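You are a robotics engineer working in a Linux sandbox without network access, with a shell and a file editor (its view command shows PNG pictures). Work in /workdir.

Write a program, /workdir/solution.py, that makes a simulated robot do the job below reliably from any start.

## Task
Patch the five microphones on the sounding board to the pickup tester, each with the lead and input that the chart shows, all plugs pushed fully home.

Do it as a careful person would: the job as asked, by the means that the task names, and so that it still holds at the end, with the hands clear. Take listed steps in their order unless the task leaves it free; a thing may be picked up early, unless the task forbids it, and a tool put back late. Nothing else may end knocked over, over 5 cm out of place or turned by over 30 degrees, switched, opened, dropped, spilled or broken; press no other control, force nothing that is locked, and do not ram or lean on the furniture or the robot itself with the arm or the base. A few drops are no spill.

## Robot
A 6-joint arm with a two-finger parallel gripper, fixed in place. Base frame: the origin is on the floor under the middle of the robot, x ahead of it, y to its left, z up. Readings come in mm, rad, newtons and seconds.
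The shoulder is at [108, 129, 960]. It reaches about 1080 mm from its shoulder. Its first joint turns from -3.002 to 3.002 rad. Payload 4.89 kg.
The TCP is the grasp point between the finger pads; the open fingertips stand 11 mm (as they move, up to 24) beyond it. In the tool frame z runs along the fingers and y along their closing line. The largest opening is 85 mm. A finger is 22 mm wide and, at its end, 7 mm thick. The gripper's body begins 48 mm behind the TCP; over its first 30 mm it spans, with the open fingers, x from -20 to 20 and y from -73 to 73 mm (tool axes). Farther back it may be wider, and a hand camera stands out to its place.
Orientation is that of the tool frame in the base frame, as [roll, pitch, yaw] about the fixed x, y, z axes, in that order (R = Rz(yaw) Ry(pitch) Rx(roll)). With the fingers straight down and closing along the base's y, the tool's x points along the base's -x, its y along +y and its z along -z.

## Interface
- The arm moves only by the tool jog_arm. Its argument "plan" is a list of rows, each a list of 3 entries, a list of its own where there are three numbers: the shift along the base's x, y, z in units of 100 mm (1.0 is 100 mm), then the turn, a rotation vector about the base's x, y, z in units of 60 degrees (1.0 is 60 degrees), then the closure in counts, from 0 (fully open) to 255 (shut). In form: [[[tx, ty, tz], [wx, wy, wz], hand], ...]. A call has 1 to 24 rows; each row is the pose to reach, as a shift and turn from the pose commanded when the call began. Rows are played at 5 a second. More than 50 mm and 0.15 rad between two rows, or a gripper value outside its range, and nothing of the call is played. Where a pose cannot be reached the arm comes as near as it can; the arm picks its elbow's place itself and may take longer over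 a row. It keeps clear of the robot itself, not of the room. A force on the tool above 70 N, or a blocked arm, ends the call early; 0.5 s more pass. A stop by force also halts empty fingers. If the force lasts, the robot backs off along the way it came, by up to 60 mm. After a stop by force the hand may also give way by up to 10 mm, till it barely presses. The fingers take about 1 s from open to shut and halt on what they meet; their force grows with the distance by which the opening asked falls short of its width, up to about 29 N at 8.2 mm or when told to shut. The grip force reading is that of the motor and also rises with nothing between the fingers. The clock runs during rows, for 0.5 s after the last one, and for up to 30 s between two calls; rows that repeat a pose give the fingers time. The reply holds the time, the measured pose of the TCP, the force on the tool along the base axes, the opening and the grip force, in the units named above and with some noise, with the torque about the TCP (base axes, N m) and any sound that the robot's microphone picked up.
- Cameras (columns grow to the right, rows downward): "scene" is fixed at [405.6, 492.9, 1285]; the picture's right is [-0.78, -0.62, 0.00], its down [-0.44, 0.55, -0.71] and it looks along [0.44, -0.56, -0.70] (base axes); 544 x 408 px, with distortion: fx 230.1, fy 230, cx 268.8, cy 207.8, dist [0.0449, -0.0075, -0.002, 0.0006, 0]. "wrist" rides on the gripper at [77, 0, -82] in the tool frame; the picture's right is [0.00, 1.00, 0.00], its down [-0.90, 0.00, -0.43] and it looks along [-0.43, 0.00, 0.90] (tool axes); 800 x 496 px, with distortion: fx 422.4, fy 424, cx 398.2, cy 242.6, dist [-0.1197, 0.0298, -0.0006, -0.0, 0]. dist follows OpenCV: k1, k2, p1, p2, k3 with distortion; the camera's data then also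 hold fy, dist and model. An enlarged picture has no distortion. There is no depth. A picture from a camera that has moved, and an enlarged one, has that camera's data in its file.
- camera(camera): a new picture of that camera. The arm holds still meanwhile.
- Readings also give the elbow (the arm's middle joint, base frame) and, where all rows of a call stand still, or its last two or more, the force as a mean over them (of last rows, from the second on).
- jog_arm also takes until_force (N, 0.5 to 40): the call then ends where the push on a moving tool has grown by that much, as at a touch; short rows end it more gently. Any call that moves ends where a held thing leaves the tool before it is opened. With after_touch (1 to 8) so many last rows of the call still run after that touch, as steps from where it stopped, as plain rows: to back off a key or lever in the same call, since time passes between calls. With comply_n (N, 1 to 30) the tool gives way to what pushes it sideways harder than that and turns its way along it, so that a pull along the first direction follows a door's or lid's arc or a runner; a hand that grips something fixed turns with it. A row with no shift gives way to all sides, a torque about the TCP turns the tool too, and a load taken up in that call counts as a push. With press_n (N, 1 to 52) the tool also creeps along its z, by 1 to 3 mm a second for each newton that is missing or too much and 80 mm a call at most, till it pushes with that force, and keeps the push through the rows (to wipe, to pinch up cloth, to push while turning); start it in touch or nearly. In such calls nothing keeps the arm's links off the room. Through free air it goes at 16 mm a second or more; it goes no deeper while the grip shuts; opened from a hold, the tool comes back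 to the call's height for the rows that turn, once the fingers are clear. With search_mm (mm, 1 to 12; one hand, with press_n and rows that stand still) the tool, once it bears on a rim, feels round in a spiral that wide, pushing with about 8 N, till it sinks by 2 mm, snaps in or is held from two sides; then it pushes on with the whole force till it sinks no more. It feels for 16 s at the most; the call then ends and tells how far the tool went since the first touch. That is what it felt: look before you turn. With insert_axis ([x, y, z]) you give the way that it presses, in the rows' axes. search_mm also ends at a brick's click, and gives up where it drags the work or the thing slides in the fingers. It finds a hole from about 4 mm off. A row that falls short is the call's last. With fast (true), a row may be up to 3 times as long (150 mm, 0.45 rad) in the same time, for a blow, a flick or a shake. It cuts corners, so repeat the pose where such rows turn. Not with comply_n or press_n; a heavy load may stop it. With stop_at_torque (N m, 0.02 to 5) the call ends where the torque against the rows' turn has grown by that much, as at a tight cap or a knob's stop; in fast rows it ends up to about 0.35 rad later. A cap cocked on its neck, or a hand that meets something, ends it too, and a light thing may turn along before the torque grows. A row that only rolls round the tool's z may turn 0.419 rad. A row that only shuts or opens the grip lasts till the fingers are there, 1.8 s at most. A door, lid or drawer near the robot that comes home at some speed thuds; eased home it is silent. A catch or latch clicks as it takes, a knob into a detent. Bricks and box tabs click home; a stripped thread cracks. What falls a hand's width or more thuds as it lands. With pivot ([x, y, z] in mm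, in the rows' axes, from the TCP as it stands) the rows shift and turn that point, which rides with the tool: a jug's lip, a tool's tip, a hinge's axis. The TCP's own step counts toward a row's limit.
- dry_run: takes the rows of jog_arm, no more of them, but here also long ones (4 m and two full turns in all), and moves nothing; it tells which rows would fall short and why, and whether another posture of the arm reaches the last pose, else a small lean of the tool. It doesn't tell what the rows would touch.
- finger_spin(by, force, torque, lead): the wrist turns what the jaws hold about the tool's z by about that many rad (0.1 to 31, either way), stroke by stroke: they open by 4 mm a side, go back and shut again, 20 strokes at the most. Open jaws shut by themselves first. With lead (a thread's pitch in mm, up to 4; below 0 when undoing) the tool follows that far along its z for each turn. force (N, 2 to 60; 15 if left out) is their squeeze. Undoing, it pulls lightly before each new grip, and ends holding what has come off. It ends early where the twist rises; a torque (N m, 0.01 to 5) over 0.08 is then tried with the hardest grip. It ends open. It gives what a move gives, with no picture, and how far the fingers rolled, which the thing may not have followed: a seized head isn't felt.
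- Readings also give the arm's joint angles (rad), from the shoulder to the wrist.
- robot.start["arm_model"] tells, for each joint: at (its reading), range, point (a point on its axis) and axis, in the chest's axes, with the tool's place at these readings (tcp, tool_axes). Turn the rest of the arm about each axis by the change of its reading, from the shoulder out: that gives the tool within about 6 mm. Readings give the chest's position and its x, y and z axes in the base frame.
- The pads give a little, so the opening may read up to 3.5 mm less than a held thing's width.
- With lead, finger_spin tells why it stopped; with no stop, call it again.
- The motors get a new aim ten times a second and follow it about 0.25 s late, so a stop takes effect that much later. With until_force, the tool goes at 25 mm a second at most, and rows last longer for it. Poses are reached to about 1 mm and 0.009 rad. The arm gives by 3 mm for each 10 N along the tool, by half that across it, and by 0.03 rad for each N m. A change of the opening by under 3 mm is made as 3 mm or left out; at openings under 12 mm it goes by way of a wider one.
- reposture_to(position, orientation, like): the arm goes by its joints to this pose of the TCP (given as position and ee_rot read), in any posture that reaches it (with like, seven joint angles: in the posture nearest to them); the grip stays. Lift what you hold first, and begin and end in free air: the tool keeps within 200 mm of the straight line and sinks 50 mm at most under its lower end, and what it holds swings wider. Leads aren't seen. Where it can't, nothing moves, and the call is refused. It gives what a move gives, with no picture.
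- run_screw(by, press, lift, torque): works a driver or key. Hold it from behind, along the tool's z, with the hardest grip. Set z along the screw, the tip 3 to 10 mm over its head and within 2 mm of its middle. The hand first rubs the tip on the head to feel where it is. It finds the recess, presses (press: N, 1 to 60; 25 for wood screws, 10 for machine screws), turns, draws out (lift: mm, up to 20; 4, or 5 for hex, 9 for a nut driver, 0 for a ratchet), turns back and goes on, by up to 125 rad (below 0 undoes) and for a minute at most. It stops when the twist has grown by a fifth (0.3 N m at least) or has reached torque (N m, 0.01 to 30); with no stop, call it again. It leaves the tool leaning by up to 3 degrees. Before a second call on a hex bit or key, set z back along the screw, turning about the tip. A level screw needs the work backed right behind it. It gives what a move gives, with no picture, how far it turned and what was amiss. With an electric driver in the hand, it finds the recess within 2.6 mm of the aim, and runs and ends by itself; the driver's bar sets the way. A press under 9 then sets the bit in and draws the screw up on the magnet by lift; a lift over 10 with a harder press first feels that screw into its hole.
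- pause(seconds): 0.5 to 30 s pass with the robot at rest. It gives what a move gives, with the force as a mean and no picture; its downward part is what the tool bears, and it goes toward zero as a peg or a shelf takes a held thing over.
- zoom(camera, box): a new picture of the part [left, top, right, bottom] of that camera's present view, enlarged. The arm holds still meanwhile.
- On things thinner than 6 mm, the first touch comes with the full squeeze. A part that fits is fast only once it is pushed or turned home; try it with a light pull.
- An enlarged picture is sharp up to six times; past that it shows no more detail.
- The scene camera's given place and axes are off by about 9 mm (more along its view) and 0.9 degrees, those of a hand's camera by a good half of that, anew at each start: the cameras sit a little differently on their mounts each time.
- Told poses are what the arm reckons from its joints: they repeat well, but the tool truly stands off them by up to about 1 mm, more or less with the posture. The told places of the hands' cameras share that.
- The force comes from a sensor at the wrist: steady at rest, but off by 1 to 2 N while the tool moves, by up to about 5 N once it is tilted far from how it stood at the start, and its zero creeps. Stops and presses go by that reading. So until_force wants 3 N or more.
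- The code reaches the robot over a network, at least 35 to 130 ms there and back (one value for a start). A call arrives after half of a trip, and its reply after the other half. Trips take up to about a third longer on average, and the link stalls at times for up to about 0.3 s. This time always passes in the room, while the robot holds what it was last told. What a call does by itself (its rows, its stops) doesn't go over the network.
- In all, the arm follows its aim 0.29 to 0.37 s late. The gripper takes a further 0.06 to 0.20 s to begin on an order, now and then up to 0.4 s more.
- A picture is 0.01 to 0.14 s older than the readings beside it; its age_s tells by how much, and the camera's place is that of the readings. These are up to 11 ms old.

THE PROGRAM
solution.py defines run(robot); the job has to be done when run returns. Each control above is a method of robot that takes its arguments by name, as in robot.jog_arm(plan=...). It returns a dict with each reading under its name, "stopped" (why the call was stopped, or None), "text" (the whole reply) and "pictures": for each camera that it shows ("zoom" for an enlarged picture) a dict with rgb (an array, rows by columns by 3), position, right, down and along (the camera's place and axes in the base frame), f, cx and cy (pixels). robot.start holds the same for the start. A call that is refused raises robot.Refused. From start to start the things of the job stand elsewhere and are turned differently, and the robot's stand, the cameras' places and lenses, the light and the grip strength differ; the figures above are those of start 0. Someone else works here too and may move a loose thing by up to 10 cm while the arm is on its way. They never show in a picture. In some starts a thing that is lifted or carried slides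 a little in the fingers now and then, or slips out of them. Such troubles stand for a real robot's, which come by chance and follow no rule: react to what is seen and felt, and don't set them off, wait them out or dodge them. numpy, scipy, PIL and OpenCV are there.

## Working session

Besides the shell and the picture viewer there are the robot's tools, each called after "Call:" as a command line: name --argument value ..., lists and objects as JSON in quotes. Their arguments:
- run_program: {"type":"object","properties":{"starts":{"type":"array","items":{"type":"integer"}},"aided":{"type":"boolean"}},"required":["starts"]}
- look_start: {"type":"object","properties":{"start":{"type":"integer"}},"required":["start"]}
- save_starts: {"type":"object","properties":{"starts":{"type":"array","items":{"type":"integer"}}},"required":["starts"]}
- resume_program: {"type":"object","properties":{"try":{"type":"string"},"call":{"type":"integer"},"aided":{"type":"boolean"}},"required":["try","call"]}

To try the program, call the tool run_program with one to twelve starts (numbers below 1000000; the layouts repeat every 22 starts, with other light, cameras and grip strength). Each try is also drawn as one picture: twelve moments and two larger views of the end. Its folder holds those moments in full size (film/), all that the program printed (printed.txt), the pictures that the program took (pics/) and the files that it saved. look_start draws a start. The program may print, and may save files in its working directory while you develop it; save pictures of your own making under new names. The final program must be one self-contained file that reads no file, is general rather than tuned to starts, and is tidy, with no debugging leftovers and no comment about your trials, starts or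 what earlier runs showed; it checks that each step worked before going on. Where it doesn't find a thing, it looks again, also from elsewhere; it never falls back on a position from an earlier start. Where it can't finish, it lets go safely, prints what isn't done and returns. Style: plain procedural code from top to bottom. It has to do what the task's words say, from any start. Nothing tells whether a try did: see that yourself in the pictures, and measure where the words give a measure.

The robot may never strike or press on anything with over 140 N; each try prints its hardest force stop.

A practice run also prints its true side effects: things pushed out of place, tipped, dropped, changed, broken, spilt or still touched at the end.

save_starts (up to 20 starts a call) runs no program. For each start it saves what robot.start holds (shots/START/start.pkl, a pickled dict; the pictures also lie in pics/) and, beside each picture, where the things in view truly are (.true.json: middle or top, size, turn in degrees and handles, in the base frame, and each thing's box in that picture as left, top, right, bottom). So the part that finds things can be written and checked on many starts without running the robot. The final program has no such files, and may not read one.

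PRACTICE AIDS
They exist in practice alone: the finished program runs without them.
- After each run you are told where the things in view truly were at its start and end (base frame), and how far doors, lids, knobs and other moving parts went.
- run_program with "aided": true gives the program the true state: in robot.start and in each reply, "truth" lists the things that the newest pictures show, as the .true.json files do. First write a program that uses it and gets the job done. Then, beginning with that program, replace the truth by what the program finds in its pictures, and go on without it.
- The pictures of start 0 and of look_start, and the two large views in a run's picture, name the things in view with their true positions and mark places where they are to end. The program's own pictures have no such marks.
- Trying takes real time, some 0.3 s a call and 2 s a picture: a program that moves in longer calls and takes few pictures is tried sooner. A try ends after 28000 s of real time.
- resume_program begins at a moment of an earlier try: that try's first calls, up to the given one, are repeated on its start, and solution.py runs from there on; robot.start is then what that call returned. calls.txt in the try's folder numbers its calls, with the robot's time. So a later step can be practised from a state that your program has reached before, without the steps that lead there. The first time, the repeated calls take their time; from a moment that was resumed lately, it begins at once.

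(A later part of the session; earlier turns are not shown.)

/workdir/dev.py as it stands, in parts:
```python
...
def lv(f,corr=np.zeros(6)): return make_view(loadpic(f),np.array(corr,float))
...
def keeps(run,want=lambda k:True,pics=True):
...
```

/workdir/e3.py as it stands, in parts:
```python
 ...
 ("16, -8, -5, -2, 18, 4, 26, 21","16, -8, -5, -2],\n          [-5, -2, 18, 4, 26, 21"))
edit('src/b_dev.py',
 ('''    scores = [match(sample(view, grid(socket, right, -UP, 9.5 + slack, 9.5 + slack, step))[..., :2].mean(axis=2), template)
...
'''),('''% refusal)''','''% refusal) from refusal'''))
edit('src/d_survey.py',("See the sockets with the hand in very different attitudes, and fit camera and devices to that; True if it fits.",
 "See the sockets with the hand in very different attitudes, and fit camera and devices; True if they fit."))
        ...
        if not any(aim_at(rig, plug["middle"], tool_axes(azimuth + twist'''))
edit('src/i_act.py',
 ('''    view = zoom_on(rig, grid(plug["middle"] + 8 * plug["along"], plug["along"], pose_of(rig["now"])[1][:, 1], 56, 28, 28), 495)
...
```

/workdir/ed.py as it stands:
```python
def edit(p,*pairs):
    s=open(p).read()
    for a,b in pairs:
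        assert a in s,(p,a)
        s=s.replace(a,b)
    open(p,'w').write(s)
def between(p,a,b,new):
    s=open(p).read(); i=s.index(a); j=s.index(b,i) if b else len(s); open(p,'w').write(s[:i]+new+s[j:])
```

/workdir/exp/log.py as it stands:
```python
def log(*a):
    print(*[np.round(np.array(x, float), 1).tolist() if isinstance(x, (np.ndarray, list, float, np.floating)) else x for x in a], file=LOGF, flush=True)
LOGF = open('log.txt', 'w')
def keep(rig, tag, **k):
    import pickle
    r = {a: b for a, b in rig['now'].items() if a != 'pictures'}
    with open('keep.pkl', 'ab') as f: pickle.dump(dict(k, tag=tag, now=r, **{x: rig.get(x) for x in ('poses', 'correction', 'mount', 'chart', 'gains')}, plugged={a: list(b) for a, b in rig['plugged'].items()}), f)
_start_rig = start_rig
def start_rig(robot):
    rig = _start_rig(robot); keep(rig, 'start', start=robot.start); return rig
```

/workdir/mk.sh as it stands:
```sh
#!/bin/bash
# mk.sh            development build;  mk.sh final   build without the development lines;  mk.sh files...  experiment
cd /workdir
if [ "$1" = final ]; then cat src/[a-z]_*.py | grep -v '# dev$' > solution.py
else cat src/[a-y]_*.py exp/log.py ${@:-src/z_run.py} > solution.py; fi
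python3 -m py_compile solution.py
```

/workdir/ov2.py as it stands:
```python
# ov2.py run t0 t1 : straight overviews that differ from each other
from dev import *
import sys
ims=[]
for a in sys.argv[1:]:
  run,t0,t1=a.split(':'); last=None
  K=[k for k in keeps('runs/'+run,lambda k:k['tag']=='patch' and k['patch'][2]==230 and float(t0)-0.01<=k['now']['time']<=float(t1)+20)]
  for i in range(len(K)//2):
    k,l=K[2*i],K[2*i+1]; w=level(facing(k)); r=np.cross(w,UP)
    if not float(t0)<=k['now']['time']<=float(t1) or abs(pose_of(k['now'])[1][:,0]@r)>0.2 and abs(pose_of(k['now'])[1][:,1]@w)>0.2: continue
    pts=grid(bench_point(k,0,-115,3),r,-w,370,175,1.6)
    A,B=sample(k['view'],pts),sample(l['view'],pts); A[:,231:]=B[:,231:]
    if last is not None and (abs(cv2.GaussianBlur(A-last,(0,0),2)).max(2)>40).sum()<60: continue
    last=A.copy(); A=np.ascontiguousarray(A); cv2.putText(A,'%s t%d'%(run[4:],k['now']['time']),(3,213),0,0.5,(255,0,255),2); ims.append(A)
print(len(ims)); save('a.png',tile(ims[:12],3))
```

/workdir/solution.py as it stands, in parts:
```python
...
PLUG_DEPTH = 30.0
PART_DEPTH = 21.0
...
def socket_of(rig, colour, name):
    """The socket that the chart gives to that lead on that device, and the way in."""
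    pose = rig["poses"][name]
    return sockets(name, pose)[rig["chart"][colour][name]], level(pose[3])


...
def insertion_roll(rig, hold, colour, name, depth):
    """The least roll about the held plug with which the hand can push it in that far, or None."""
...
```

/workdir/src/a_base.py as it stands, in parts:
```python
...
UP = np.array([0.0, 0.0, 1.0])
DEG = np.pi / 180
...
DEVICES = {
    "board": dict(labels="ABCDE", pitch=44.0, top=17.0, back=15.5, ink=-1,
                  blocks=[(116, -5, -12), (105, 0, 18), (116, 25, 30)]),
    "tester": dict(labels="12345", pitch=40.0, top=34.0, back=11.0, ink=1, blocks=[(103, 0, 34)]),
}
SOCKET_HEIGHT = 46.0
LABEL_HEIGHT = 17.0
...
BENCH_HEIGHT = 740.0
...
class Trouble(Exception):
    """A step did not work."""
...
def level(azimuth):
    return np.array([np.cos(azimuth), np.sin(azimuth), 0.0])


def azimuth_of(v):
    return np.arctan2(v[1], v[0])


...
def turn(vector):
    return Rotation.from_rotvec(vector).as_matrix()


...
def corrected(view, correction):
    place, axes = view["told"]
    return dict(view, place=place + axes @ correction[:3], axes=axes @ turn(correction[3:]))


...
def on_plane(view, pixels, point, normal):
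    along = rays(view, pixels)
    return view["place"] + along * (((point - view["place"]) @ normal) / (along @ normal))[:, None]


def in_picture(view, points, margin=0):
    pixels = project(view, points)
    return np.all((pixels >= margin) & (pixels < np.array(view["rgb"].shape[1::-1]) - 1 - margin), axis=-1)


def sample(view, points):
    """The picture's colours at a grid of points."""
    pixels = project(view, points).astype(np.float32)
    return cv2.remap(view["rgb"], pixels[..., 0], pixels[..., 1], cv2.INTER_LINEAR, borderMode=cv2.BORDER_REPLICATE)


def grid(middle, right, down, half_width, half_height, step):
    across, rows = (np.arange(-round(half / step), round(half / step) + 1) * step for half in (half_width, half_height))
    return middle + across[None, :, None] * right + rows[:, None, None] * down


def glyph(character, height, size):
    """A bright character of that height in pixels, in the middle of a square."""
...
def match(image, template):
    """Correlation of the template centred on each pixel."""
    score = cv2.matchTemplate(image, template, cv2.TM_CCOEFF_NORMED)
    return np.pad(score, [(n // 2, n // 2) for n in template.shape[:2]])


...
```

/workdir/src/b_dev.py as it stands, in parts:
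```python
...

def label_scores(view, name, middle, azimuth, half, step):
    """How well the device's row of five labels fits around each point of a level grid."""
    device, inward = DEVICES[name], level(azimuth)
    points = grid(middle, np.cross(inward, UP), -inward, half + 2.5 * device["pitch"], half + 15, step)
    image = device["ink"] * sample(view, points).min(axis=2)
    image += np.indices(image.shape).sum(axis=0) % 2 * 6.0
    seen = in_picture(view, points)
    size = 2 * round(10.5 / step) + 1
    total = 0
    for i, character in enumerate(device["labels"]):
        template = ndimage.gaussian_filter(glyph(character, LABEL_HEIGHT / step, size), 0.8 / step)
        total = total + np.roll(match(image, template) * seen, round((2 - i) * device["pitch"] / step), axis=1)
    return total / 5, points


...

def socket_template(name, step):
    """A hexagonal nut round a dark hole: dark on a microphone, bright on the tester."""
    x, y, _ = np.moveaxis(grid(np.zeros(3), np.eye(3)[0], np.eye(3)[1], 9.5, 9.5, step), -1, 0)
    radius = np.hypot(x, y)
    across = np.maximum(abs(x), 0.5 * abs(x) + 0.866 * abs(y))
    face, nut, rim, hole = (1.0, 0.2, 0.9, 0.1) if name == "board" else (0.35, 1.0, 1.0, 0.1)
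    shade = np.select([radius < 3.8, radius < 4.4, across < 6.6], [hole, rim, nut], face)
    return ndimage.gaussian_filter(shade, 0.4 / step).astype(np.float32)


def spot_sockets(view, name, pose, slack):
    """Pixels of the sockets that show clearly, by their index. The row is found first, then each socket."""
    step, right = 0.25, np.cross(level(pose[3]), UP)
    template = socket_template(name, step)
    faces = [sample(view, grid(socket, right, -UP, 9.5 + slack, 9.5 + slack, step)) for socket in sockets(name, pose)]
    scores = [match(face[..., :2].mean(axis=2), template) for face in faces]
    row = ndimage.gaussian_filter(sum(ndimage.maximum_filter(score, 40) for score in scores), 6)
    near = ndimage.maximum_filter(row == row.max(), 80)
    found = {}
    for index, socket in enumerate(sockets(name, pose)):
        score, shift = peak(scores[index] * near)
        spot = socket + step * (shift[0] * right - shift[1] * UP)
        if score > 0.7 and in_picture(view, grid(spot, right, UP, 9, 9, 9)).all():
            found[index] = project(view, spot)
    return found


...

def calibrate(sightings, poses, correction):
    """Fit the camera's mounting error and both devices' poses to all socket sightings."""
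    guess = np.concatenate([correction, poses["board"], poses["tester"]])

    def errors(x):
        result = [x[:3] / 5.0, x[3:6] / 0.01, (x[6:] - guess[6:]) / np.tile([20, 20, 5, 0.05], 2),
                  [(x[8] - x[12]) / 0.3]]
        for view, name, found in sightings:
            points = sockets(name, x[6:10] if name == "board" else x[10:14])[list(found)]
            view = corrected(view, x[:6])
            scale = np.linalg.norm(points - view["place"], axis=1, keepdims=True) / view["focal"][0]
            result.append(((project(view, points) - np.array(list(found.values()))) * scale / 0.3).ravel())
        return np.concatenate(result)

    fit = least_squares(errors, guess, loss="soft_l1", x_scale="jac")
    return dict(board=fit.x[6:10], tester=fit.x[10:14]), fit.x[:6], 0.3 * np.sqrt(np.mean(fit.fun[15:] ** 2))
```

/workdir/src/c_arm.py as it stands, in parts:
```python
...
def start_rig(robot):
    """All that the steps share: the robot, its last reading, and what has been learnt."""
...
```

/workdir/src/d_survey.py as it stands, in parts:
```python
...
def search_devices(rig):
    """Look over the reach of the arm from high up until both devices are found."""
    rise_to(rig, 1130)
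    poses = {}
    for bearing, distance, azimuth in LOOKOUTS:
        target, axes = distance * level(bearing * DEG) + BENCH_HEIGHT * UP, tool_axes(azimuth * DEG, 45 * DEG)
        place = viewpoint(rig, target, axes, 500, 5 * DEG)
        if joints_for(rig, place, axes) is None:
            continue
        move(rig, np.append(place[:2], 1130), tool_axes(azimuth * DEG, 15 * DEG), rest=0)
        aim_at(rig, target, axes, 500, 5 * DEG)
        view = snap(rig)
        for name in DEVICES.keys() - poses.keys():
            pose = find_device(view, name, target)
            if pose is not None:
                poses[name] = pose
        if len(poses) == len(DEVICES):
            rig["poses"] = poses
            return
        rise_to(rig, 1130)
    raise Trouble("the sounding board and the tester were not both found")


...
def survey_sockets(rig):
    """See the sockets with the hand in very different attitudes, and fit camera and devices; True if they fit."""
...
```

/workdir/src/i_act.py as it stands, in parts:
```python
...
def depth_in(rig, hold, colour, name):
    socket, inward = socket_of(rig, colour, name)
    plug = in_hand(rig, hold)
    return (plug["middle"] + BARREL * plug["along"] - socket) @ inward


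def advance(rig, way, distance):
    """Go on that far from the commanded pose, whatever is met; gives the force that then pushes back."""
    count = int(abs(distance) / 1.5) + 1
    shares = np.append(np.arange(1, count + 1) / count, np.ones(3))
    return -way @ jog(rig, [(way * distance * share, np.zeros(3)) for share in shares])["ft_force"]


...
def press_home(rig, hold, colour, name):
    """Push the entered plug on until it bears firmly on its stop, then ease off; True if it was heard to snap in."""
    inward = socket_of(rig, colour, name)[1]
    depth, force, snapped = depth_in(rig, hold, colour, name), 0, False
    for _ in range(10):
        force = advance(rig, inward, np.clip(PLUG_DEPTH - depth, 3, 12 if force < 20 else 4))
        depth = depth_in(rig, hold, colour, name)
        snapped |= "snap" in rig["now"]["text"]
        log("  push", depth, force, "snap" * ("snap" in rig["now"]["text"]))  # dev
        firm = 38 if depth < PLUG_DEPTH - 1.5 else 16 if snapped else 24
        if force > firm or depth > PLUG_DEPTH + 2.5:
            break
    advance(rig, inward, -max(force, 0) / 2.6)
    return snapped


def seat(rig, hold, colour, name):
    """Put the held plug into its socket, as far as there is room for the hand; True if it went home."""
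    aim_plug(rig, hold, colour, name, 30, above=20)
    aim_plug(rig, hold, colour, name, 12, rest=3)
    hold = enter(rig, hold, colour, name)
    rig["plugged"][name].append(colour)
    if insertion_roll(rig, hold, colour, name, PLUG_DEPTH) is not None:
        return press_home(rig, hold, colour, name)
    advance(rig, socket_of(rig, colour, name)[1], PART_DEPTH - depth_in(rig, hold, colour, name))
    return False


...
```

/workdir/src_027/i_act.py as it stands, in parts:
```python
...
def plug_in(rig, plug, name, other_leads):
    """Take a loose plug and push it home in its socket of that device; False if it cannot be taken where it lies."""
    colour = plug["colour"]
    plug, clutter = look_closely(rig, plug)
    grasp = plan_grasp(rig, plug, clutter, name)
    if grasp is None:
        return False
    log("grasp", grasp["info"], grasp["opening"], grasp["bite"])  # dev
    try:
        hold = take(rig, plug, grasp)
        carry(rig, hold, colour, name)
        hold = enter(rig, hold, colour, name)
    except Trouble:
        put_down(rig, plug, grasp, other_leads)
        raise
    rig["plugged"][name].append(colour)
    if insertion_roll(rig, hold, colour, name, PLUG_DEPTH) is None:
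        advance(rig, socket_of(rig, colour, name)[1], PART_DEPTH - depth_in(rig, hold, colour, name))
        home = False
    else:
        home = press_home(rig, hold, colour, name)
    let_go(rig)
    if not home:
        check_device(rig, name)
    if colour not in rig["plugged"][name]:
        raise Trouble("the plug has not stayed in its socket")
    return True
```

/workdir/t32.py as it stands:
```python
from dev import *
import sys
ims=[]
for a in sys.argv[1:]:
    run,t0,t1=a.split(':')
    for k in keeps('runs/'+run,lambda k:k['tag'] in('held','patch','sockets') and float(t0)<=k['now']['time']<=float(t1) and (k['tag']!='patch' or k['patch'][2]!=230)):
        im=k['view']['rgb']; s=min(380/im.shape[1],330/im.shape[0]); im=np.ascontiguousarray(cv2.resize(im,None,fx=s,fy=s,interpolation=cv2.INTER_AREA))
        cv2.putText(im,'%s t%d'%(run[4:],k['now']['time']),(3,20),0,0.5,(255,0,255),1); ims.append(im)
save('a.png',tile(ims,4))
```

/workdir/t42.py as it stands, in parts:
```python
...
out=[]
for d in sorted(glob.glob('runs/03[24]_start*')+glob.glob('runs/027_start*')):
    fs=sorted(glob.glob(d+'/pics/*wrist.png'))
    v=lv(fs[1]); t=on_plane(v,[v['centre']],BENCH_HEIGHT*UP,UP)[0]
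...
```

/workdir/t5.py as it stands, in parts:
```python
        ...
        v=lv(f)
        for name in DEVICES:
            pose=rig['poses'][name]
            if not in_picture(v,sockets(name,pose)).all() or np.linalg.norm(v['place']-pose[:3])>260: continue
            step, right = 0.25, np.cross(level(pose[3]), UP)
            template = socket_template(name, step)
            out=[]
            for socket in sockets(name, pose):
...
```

```bash
cd /workdir && cat > t43.py <<'EOF'
# replay search + survey with a changed mounting error
from dev import *
import dev,sys
def replay(d,err):
    fs=sorted(glob.glob(d+'/pics/*wrist.png'))[1:14]
    K=keeps(d,lambda k:k['poses'] is not None or k['tag']=='start',False); k=K[1]
    rb=type('R',(),{})(); rb.start=K[0]['start']; rig=start_rig(rb)
    V=[]
    for f in fs:
        v=lv(f,k['correction']); ax=v['axes']@turn(-err[3:]); V.append((v['told'][1],dict(v,told=(v['place']-ax@err[:3],ax))))
    cur=[None]
    def aim(rig,target,axes,distance,dip=0):
        cam=axes@rig['mount'][1]; e=[np.linalg.norm(a-cam)+np.linalg.norm(v['place']+distance*v['axes'][:,2]-target)/3000 for a,v in V]; i=np.argmin(e)
        cur[0]=V[i][1] if e[i]<0.12 else None
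        return cur[0] is not None
    def snap(rig):
        if cur[0] is None: raise Trouble('no picture')
        return corrected(cur[0],rig['correction'])
    nop=lambda *a,**k:None
    dev.__dict__.update(aim_at=aim,snap=snap,move=nop,rise_to=nop,swing_round=nop,print=nop,log=nop)
    try:
        search_devices(rig); p0={n:(rig['poses'][n]-k['poses'][n])[:3] for n in DEVICES}; c0=rig['correction'][2]
        ok=survey_sockets(rig)
    except Trouble as t: return str(t)
    return '%s rough %.0f %.0f ahead %.0f final %.2f corr %.2f'%(ok,*[np.linalg.norm(p) for p in p0.values()],c0,max(np.linalg.norm((rig['poses'][n]-k['poses'][n])[:3]) for n in DEVICES),np.linalg.norm(rig['correction'][:3]-err[:3]))
rng=np.random.default_rng(1)
import builtins
for i,d in enumerate(sorted(glob.glob('runs/03[24]_start*'))[::int(sys.argv[1])]):
    if '227' in d: continue
    err=np.r_[rng.normal(0,4,2),[-24,-18,18,24][i%4],rng.normal(0,0.6,3)*DEG]; t=time.time()
    builtins.print(d[5:],err[:3].round(0),(err[3:]/DEG).round(1),replay(d,err),'%.0fs'%(time.time()-t),flush=True)
EOF
python3 t43.py 3
cat > e4.py <<'EOF'
from ed import *
between('src/b_dev.py','def label_scores','def socket_template','''def label_scores(view, name, middle, azimuth, half, step, slack):
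    """How well the device's row of five labels fits around each point of a level grid; each may be off by the slack."""
    device, inward = DEVICES[name], level(azimuth)
    points = grid(middle, np.cross(inward, UP), -inward, half + 2.5 * device["pitch"], half + 15, step)
    image = device["ink"] * sample(view, points).min(axis=2)
    image += np.indices(image.shape).sum(axis=0) % 2 * 6.0
    seen = in_picture(view, points)
    size = 2 * round(10.5 / step) + 1
    total = 0
    for i, character in enumerate(device["labels"]):
        template = ndimage.gaussian_filter(glyph(character, LABEL_HEIGHT / step, size), 0.8 / step)
        score = ndimage.maximum_filter1d(match(image, template) * seen, 2 * round(slack / step) + 1)
        total = total + np.roll(score, round((2 - i) * device["pitch"] / step), axis=1)
    return total / 5, points


def find_device(view, name, middle):
    """Rough pose of a device from its labels, with the camera correction that fits their spacing; or None.

    The middle is a point on the bench.
    """
    device = DEVICES[name]
    rise = (SOCKET_HEIGHT + device["top"]) * UP

    def best(around, azimuths, offsets, *search):
        found = []
        for azimuth, offset in itertools.product(azimuths, offsets):
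            correction = np.array([0, 0, offset, 0, 0, 0], float)
            score, points = label_scores(corrected(view, correction), name, around, azimuth, *search)
            found.append((score.max(), azimuth, points.reshape(-1, 3)[score.argmax()], correction))
        return max(found, key=lambda entry: entry[0])

    sight = azimuth_of(view["axes"][:, 2])
    _, azimuth, point, _ = best(middle + rise, sight + np.arange(-60, 61, 2) * DEG, [0], 300, 2.0, 4)
    score, azimuth, point, correction = best(point, azimuth + np.arange(-4, 5) * DEG / 2, range(-30, 31, 5), 30, 1.0, 0)
    if score < 0.6:
        return None
    return np.append(point - device["top"] * UP - device["back"] * level(azimuth), azimuth), correction


''')
edit('src/b_dev.py',("x[:3] / 5.0,","x[:3] / [5, 5, 10],"))
edit('src/d_survey.py',
 ("    poses = {}\n","    found = {}\n"),
 ('''        for name in DEVICES.keys() - poses.keys():
            pose = find_device(view, name, target)
            if pose is not None:
                poses[name] = pose
        if len(poses) == len(DEVICES):
            rig["poses"] = poses
''','''        for name in DEVICES:
            found[name] = found.get(name) or find_device(view, name, target)
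        if all(found.values()):
            rig["poses"] = {name: pose for name, (pose, _) in found.items()}
            rig["correction"] = np.mean([correction for _, correction in found.values()], axis=0)
'''))
EOF
python3 e4.py; echo NEW; python3 t43.py 3
cat > t44.py <<'EOF'
from dev import *
for f in sorted(glob.glob('runs/034_start227/pics/*wrist.png'))[1:]:
    v=lv(f); t=on_plane(v,[v['centre']],BENCH_HEIGHT*UP,UP)[0]
    print(f[-13:],[find_device(v,n,t) for n in DEVICES])
EOF
python3 t44.py
```

```text
032_start200 [  1.   3. -24.] [ 0.2 -0.8  0.5] no picture 3s
032_start203 [  2.  -2. -18.] [0.3 0.2 0.2] no picture 3s
032_start206 [ 0.  2. 18.] [-0.4 -0.1 -0.3] no picture 3s
032_start209 [ 2.  0. 24.] [-0.2 -0.5 -0.2] no picture 3s
034_start212 [  0.  -1. -24.] [ 0.8  0.6 -1.6] no picture 4s
034_start215 [ -8.  -1. -18.] [-0.3  0.1  0.1] no picture 3s
034_start218 [ 8. -4. 18.] [-0.2  1.2  0.4] no picture 3s
034_start221 [ 3. -2. 24.] [-1.   0.1  0.1] no picture 3s
NEW
032_start200 [  1.   3. -24.] [ 0.2 -0.8  0.5] True rough 4 5 ahead -25 final 0.02 corr 0.42 6s
032_start203 [  2.  -2. -18.] [0.3 0.2 0.2] True rough 6 5 ahead -20 final 0.00 corr 0.20 6s
032_start206 [ 0.  2. 18.] [-0.4 -0.1 -0.3] True rough 7 7 ahead 20 final 0.01 corr 0.17 6s
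032_start209 [ 2.  0. 24.] [-0.2 -0.5 -0.2] True rough 4 3 ahead 22 final 0.07 corr 0.23 5s
034_start212 [  0.  -1. -24.] [ 0.8  0.6 -1.6] True rough 3 10 ahead -28 final 0.02 corr 0.39 5s
034_start215 [ -8.  -1. -18.] [-0.3  0.1  0.1] True rough 7 7 ahead -15 final 0.01 corr 0.21 6s
034_start218 [ 8. -4. 18.] [-0.2  1.2  0.4] True rough 19 21 ahead 22 final 0.01 corr 0.13 6s
034_start221 [ 3. -2. 24.] [-1.   0.1  0.1] True rough 9 9 ahead 25 final 0.01 corr 0.30 6s
005_wrist.png [(array([417.5 , 298.13, 786.  ,   2.34]), array([ 0.,  0., 20.,  0.,  0.,  0.])), (array([606.77, 488.07, 786.  ,   2.35]), array([ 0.,  0., 15.,  0.,  0.,  0.]))]
010_wrist.png [(array([415.22, 299.12, 786.  ,   2.34]), array([ 0.,  0., 15.,  0.,  0.,  0.])), (array([605.9 , 491.96, 786.  ,   2.35]), array([ 0.,  0., 10.,  0.,  0.,  0.]))]
015_wrist.png [(array([417.58, 297.98, 786.  ,   2.36]), array([ 0.,  0., 20.,  0.,  0.,  0.])), (array([607.52, 488.42, 786.  ,   2.36]), array([ 0.,  0., 15.,  0.,  0.,  0.]))]
020_wrist.png [(array([417.31, 300.37, 786.  ,   2.35]), array([ 0.,  0., 20.,  0.,  0.,  0.])), (array([606.17, 492.06, 786.  ,   2.35]), array([ 0.,  0., 15.,  0.,  0.,  0.]))]
025_wrist.png [(array([416.59, 300.02, 786.  ,   2.35]), array([ 0.,  0., 20.,  0.,  0.,  0.])), None]
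031_wrist.png [(array([417.99, 297.83, 786.  ,   2.36]), array([ 0.,  0., 20.,  0.,  0.,  0.])), None]
036_wrist.png [None, None]
```

```bash
cd /workdir && python3 t43.py 1 | awk '{print}' | grep -vc "True rough"; grep -v "^hides\|push\|^socket\|^held\|^enter" runs/034_start219/log.txt | sed -n '18,125p' | cut -c1-130 | grep -v "^down\|^drawn"; python3 ov2.py 034_start219:200:900
```

```text
0
== green tester 0 193.6
grasp (0, 10, 0, 49) 30.0 3.7
width 14.0
seen w(-140,-234) y(-234,-215) b(231,-116) b(-205,-15) r(-253,-146) r(199,-154) y(215,-195) w(312,-234)
== blue tester 0 248.3
grasp (0, 10, 0, 49) 40.0 3.7
width 14.0
seen w(-139,-234) y(-235,-216) r(199,-153) r(-253,-147) b(-194,-21) y(215,-195) w(310,-234)
== blue board 0 303.5
seen w(-140,-233) y(-235,-215) r(-253,-146) r(198,-149) y(215,-194) b(-194,-21) w(311,-234)
== blue board 3 312.4
tug [-10.2, -105.0] [6.7, -167.8] 20.0 -3.4
TROUBLE the fingers did not get the cord
seen w(-140,-233) y(-235,-215) r(201,-149) r(-252,-146) y(215,-195) b(-190,-22) w(310,-234)
== blue board 0 349.3
seen w(-139,-234) y(-234,-215) r(198,-153) r(-252,-146) b(-191,-21) w(309,-234) y(214,-198)
== blue board 3 358.1
tug [-22.2, -105.8] [-5.4, -168.6] 20.0 -6.8
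TROUBLE the fingers did not get the cord
seen w(-140,-233) y(-234,-215) r(199,-149) r(-252,-146) y(215,-195) b(-192,-23) w(309,-234)
== blue board 0 392.7
seen w(-139,-233) y(-235,-216) r(199,-150) r(-252,-147) w(312,-234) b(-191,-23) y(215,-195)
== blue board 3 401.5
tug [-0.4, -112.3] [32.2, -168.6] 20.0 -4.6
seen w(-141,-233) y(-234,-215) r(200,-178) r(-251,-145) b(-201,-17) w(312,-233) y(215,-197)
== blue board 0 446.0
seen w(-141,-234) y(-234,-215) r(199,-178) r(-251,-145) b(-202,-16) w(312,-234) y(215,-196)
== blue board 3 455.0
tug [-110.7, -51.5] [2.5, -164.6] 70.0 -19.3
TROUBLE the fingers did not get the cord
seen w(-139,-233) y(-235,-216) r(199,-178) r(-250,-145) b(-201,-14) w(311,-234) y(215,-198)
== blue board 0 491.2
seen w(-140,-233) r(199,-178) y(-234,-215) b(-202,-14) r(-250,-145) w(312,-234) y(214,-198)
== blue board 3 500.6
tug [-47.1, -72.7] [-47.1, -162.7] 70.0 -25.4
seen w(-139,-233) y(-235,-215) r(199,-178) r(-251,-145) b(-197,-26) w(312,-234) y(214,-198) w(1,-98)
== blue board 0 546.3
seen w(-140,-234) y(-235,-215) r(200,-178) r(-251,-145) b(-197,-26) w(312,-233) y(215,-195) w(0,-98)
== blue board 3 555.2
tug [-63.7, -82.3] [-46.8, -145.0] 70.0 7.5
TROUBLE the fingers did not get the cord
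seen w(-140,-233) r(199,-178) y(-234,-215) r(-251,-145) b(-198,-26) w(311,-234) y(214,-198)
== blue board 0 589.6
seen w(-139,-234) y(-235,-216) r(198,-178) r(-250,-145) b(-197,-26) y(215,-195) w(311,-234) w(-3,-99)
== blue board 3 598.7
tug [-76.1, -80.1] [-52.8, -167.0] 20.0 -8.0
seen w(-141,-234) y(-235,-216) r(199,-178) r(-250,-145) b(-200,-37) y(215,-198) w(310,-234)
== blue board 0 641.1
grasp (0, 5, 10, 52) 20.0 2.6
width 13.6
seen w(-140,-234) r(199,-178) y(-233,-216) r(-251,-145) w(311,-234) y(214,-198)
== red board 0 701.5
grasp (0, 10, 0, 49) 50.0 3.7
width 14.0
seen w(-141,-234) y(-235,-215) y(215,-194) r(160,-80) w(309,-234)
== red tester 0 755.9
TROUBLE the plug does not show where it was
seen w(-141,-234) y(-235,-216) y(215,-195) r(159,-80) w(312,-234) w(-16,-103)
== red tester 1 767.0
TROUBLE the plug does not show where it was
seen w(-139,-233) y(-235,-216) y(215,-195) r(160,-80) w(309,-233) w(-13,-101)
== red tester 2 778.2
TROUBLE the plug does not show where it was
seen w(-140,-234) y(-235,-215) y(215,-195) w(310,-234) r(159,-80) w(-15,-101)
== red tester 3 789.2
tug [-73.4, -113.6] [-93.4, -148.2] 20.0 -11.0
seen w(-140,-234) y(-235,-216) y(215,-194) w(309,-234)
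== red tester 0 838.5
seen w(-139,-233) y(-235,-216) y(215,-195) w(310,-234)
== red tester 3 856.0
tug [28.7, -123.6] [8.7, -158.2] 20.0 -10.5
seen w(-139,-234) y(-235,-215) y(215,-195) w(311,-234)
== red tester 0 905.2
seen w(-139,-233) y(-235,-215) y(215,-195) w(312,-234)
== red tester 3 922.6
tug [113.0, -128.3] [-2.9, -159.4] 20.0 7.9
seen w(-140,-233) r(40,-147) y(-234,-228) w(311,-234) y(216,-197)
12
```

View /workdir/v/a.png

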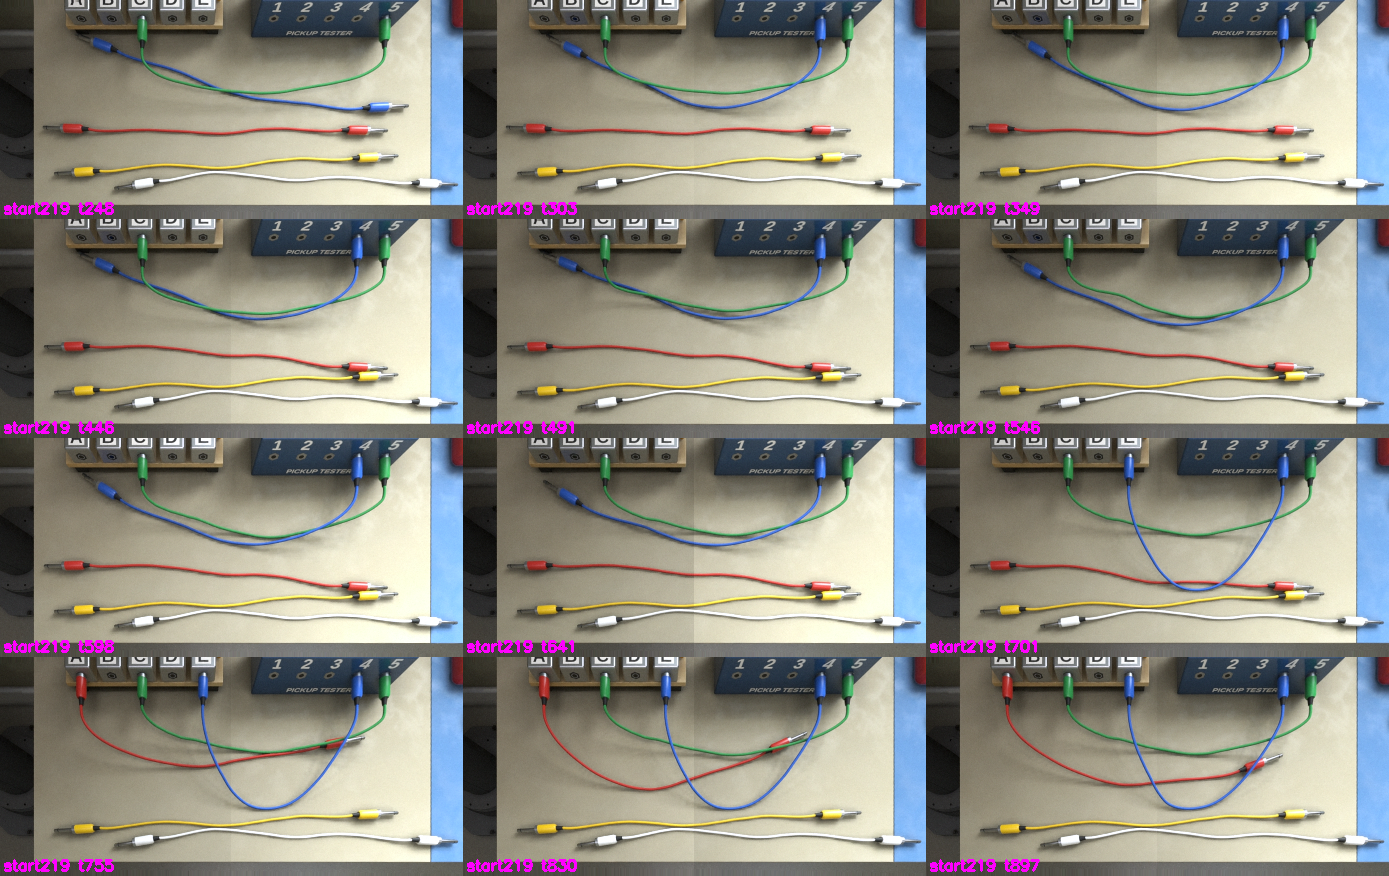

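```bash
cd /workdir && grep -B17 -A6 TROUBLE runs/034_start232/log.txt | cut -c1-150 | grep -v "^hides"; echo; awk '/== yellow tester/{f=1} /== white/{f=0} f' runs/034_start217/log.txt | grep -v "^hides\|push" | cut -c1-140; python3 t32.py 034_start232:370:470 034_start217:440:640
```

```text
seen w(-231,-221) r(147,-30) y(-252,-175) y(197,-187) w(218,-218)
== red tester 0 359.3
grasp (0, 40, 0, 49) 20.0 0.5
down 0.1 [-0.6, -0.1, 1.4]
width 14.1
held [-0.4, -1.6, -3.1, -3.3] [2.1, 0.4, 7.4, 4.8] tip [-2.0, 0.0, 6.8] misfit 0.9
enter 0 0 6.0 1.2
  push 16.5 4.9 
  push 29.3 3.6 
  push 32.1 3.5 
  push 34.4 3.9 
socket red tester 18.5 [7.9, 9.2, 7.8, 8.5] [2.3, 0.3, -0.1, 0.1] 0.0
socket yellow tester 14.1 [4.0, 3.2, 4.2, 4.1] [2.6, 0.5, -0.0, 0.3] 0.0
socket green tester -0.3 [-9.0, -10.3, -10.3, -10.3] [0.0, 9.0, 9.4, 6.8] 1.0
socket blue tester -0.3 [-8.6, -10.3, -10.2, -10.3] [0.2, 7.8, 10.8, 8.1] 1.0
socket white tester 23.3 [12.2, 13.3, 12.2, 13.8] [1.8, 0.5, -0.0, 0.1] 1.0
TROUBLE the plug has not stayed in its socket
seen r(120,-46) w(-233,-221) y(-252,-175) y(197,-187) w(220,-218) w(-458,-10)
== red tester 1 411.0
grasp (0, 10, 0, 49) 30.0 3.7
down 0.2 [-0.5, 0.0, 0.4]
width 14.1

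== yellow tester 0 461.6
grasp (0, 25, 0, 46) 50.0 1.5
down -0.4 [0.0, 0.3, 0.3]
width 13.7
TROUBLE the arm was stopped: stopped in row 6: the held thing left the tool; the commanded pose is now the measured one
seen w(-251,-217) w(201,-220) y(279,-166)
== yellow tester 1 492.0
grasp (0, 20, 0, 52) 50.0 2.3
down -0.3 [-0.6, 0.2, 0.4]
width 0.0
TROUBLE the fingers did not get the plug
seen y(285,-136) w(-251,-217) w(201,-221)
== yellow tester 2 520.5
grasp (-8, 20, 0, 52) 50.0 2.3
down -0.1 [-0.4, 0.2, 0.4]
width 0.0
TROUBLE the fingers did not get the plug
seen w(-251,-218) w(201,-221) y(286,-130) w(-24,-100)
== yellow tester 3 548.5
tug [246.0, -136.3] [211.4, -156.4] 20.0 12.3
down 3.6 [0.2, 0.8, 1.2]
down 3.4 [0.2, 0.9, 2.2]
TROUBLE the fingers did not get the cord
seen w(-251,-217) y(285,-106) w(201,-221) w(-26,-98)
== yellow tester 0 582.2
grasp (0, 20, 0, 52) 50.0 2.3
down 0.6 [-0.6, 1.0, 0.5]
width 0.0
TROUBLE the fingers did not get the plug
seen w(-251,-217) w(201,-221) y(285,-112) w(-27,-97)
== yellow tester 1 613.4
grasp (0, 20, 0, 52) 50.0 2.3
down -0.5 [-0.1, 0.4, 0.1]
width 13.7
held [1.4, 1.8, 0.9, 0.2] [4.7, 9.1, 12.1, 10.8] tip [-0.6, 0.1, -2.3] misfit 0.3
enter 0 0 5.9 -0.1
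seen w(-251,-217) w(201,-221)
```

View /workdir/v/a.png

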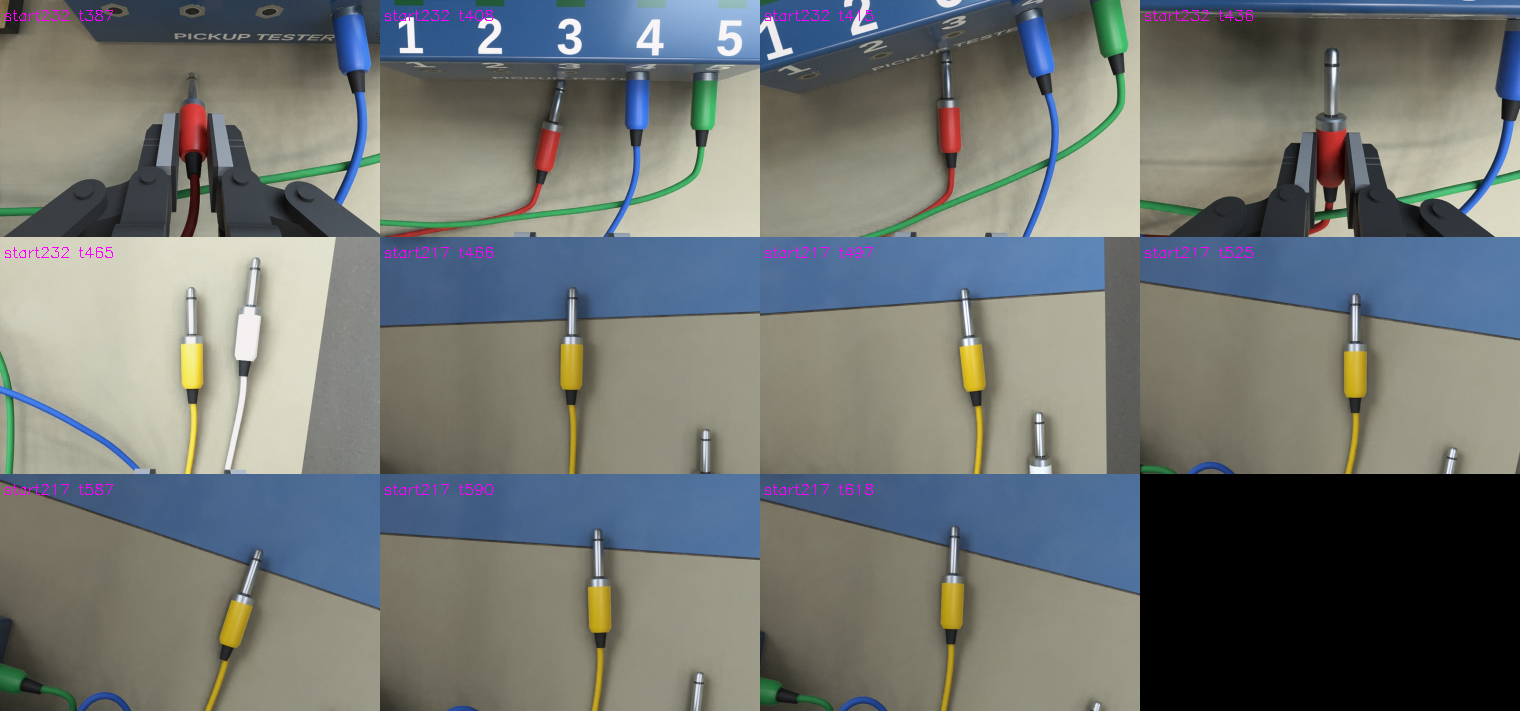

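```bash
cd /workdir && cat > e5.py <<'EOF'
from ed import *
edit('src/i_act.py',
 ('''    advance(rig, inward, -max(force, 0) / 2.6)
    return snapped
''','''    if force < 7 and not snapped:
        raise Trouble("the plug has missed its socket")
    advance(rig, inward, -max(force, 0) / 2.6)
    return snapped
'''),
 ('''    rig["plugged"][name].append(colour)
    if insertion_roll(rig, hold, colour, name, PLUG_DEPTH) is not None:
        return press_home(rig, hold, colour, name)
    advance(rig, socket_of(rig, colour, name)[1], PART_DEPTH - depth_in(rig, hold, colour, name))
    return False
''','''    if insertion_roll(rig, hold, colour, name, PLUG_DEPTH) is None:
        advance(rig, socket_of(rig, colour, name)[1], PART_DEPTH - depth_in(rig, hold, colour, name))
        home = False
    else:
        home = press_home(rig, hold, colour, name)
    rig["plugged"][name].append(colour)
    return home
'''))
EOF
python3 e5.py; ./mk.sh final; awk 'length>120{print FNR": "length": "$0}' solution.py; ./mk.sh
```

```text
(no output)
```

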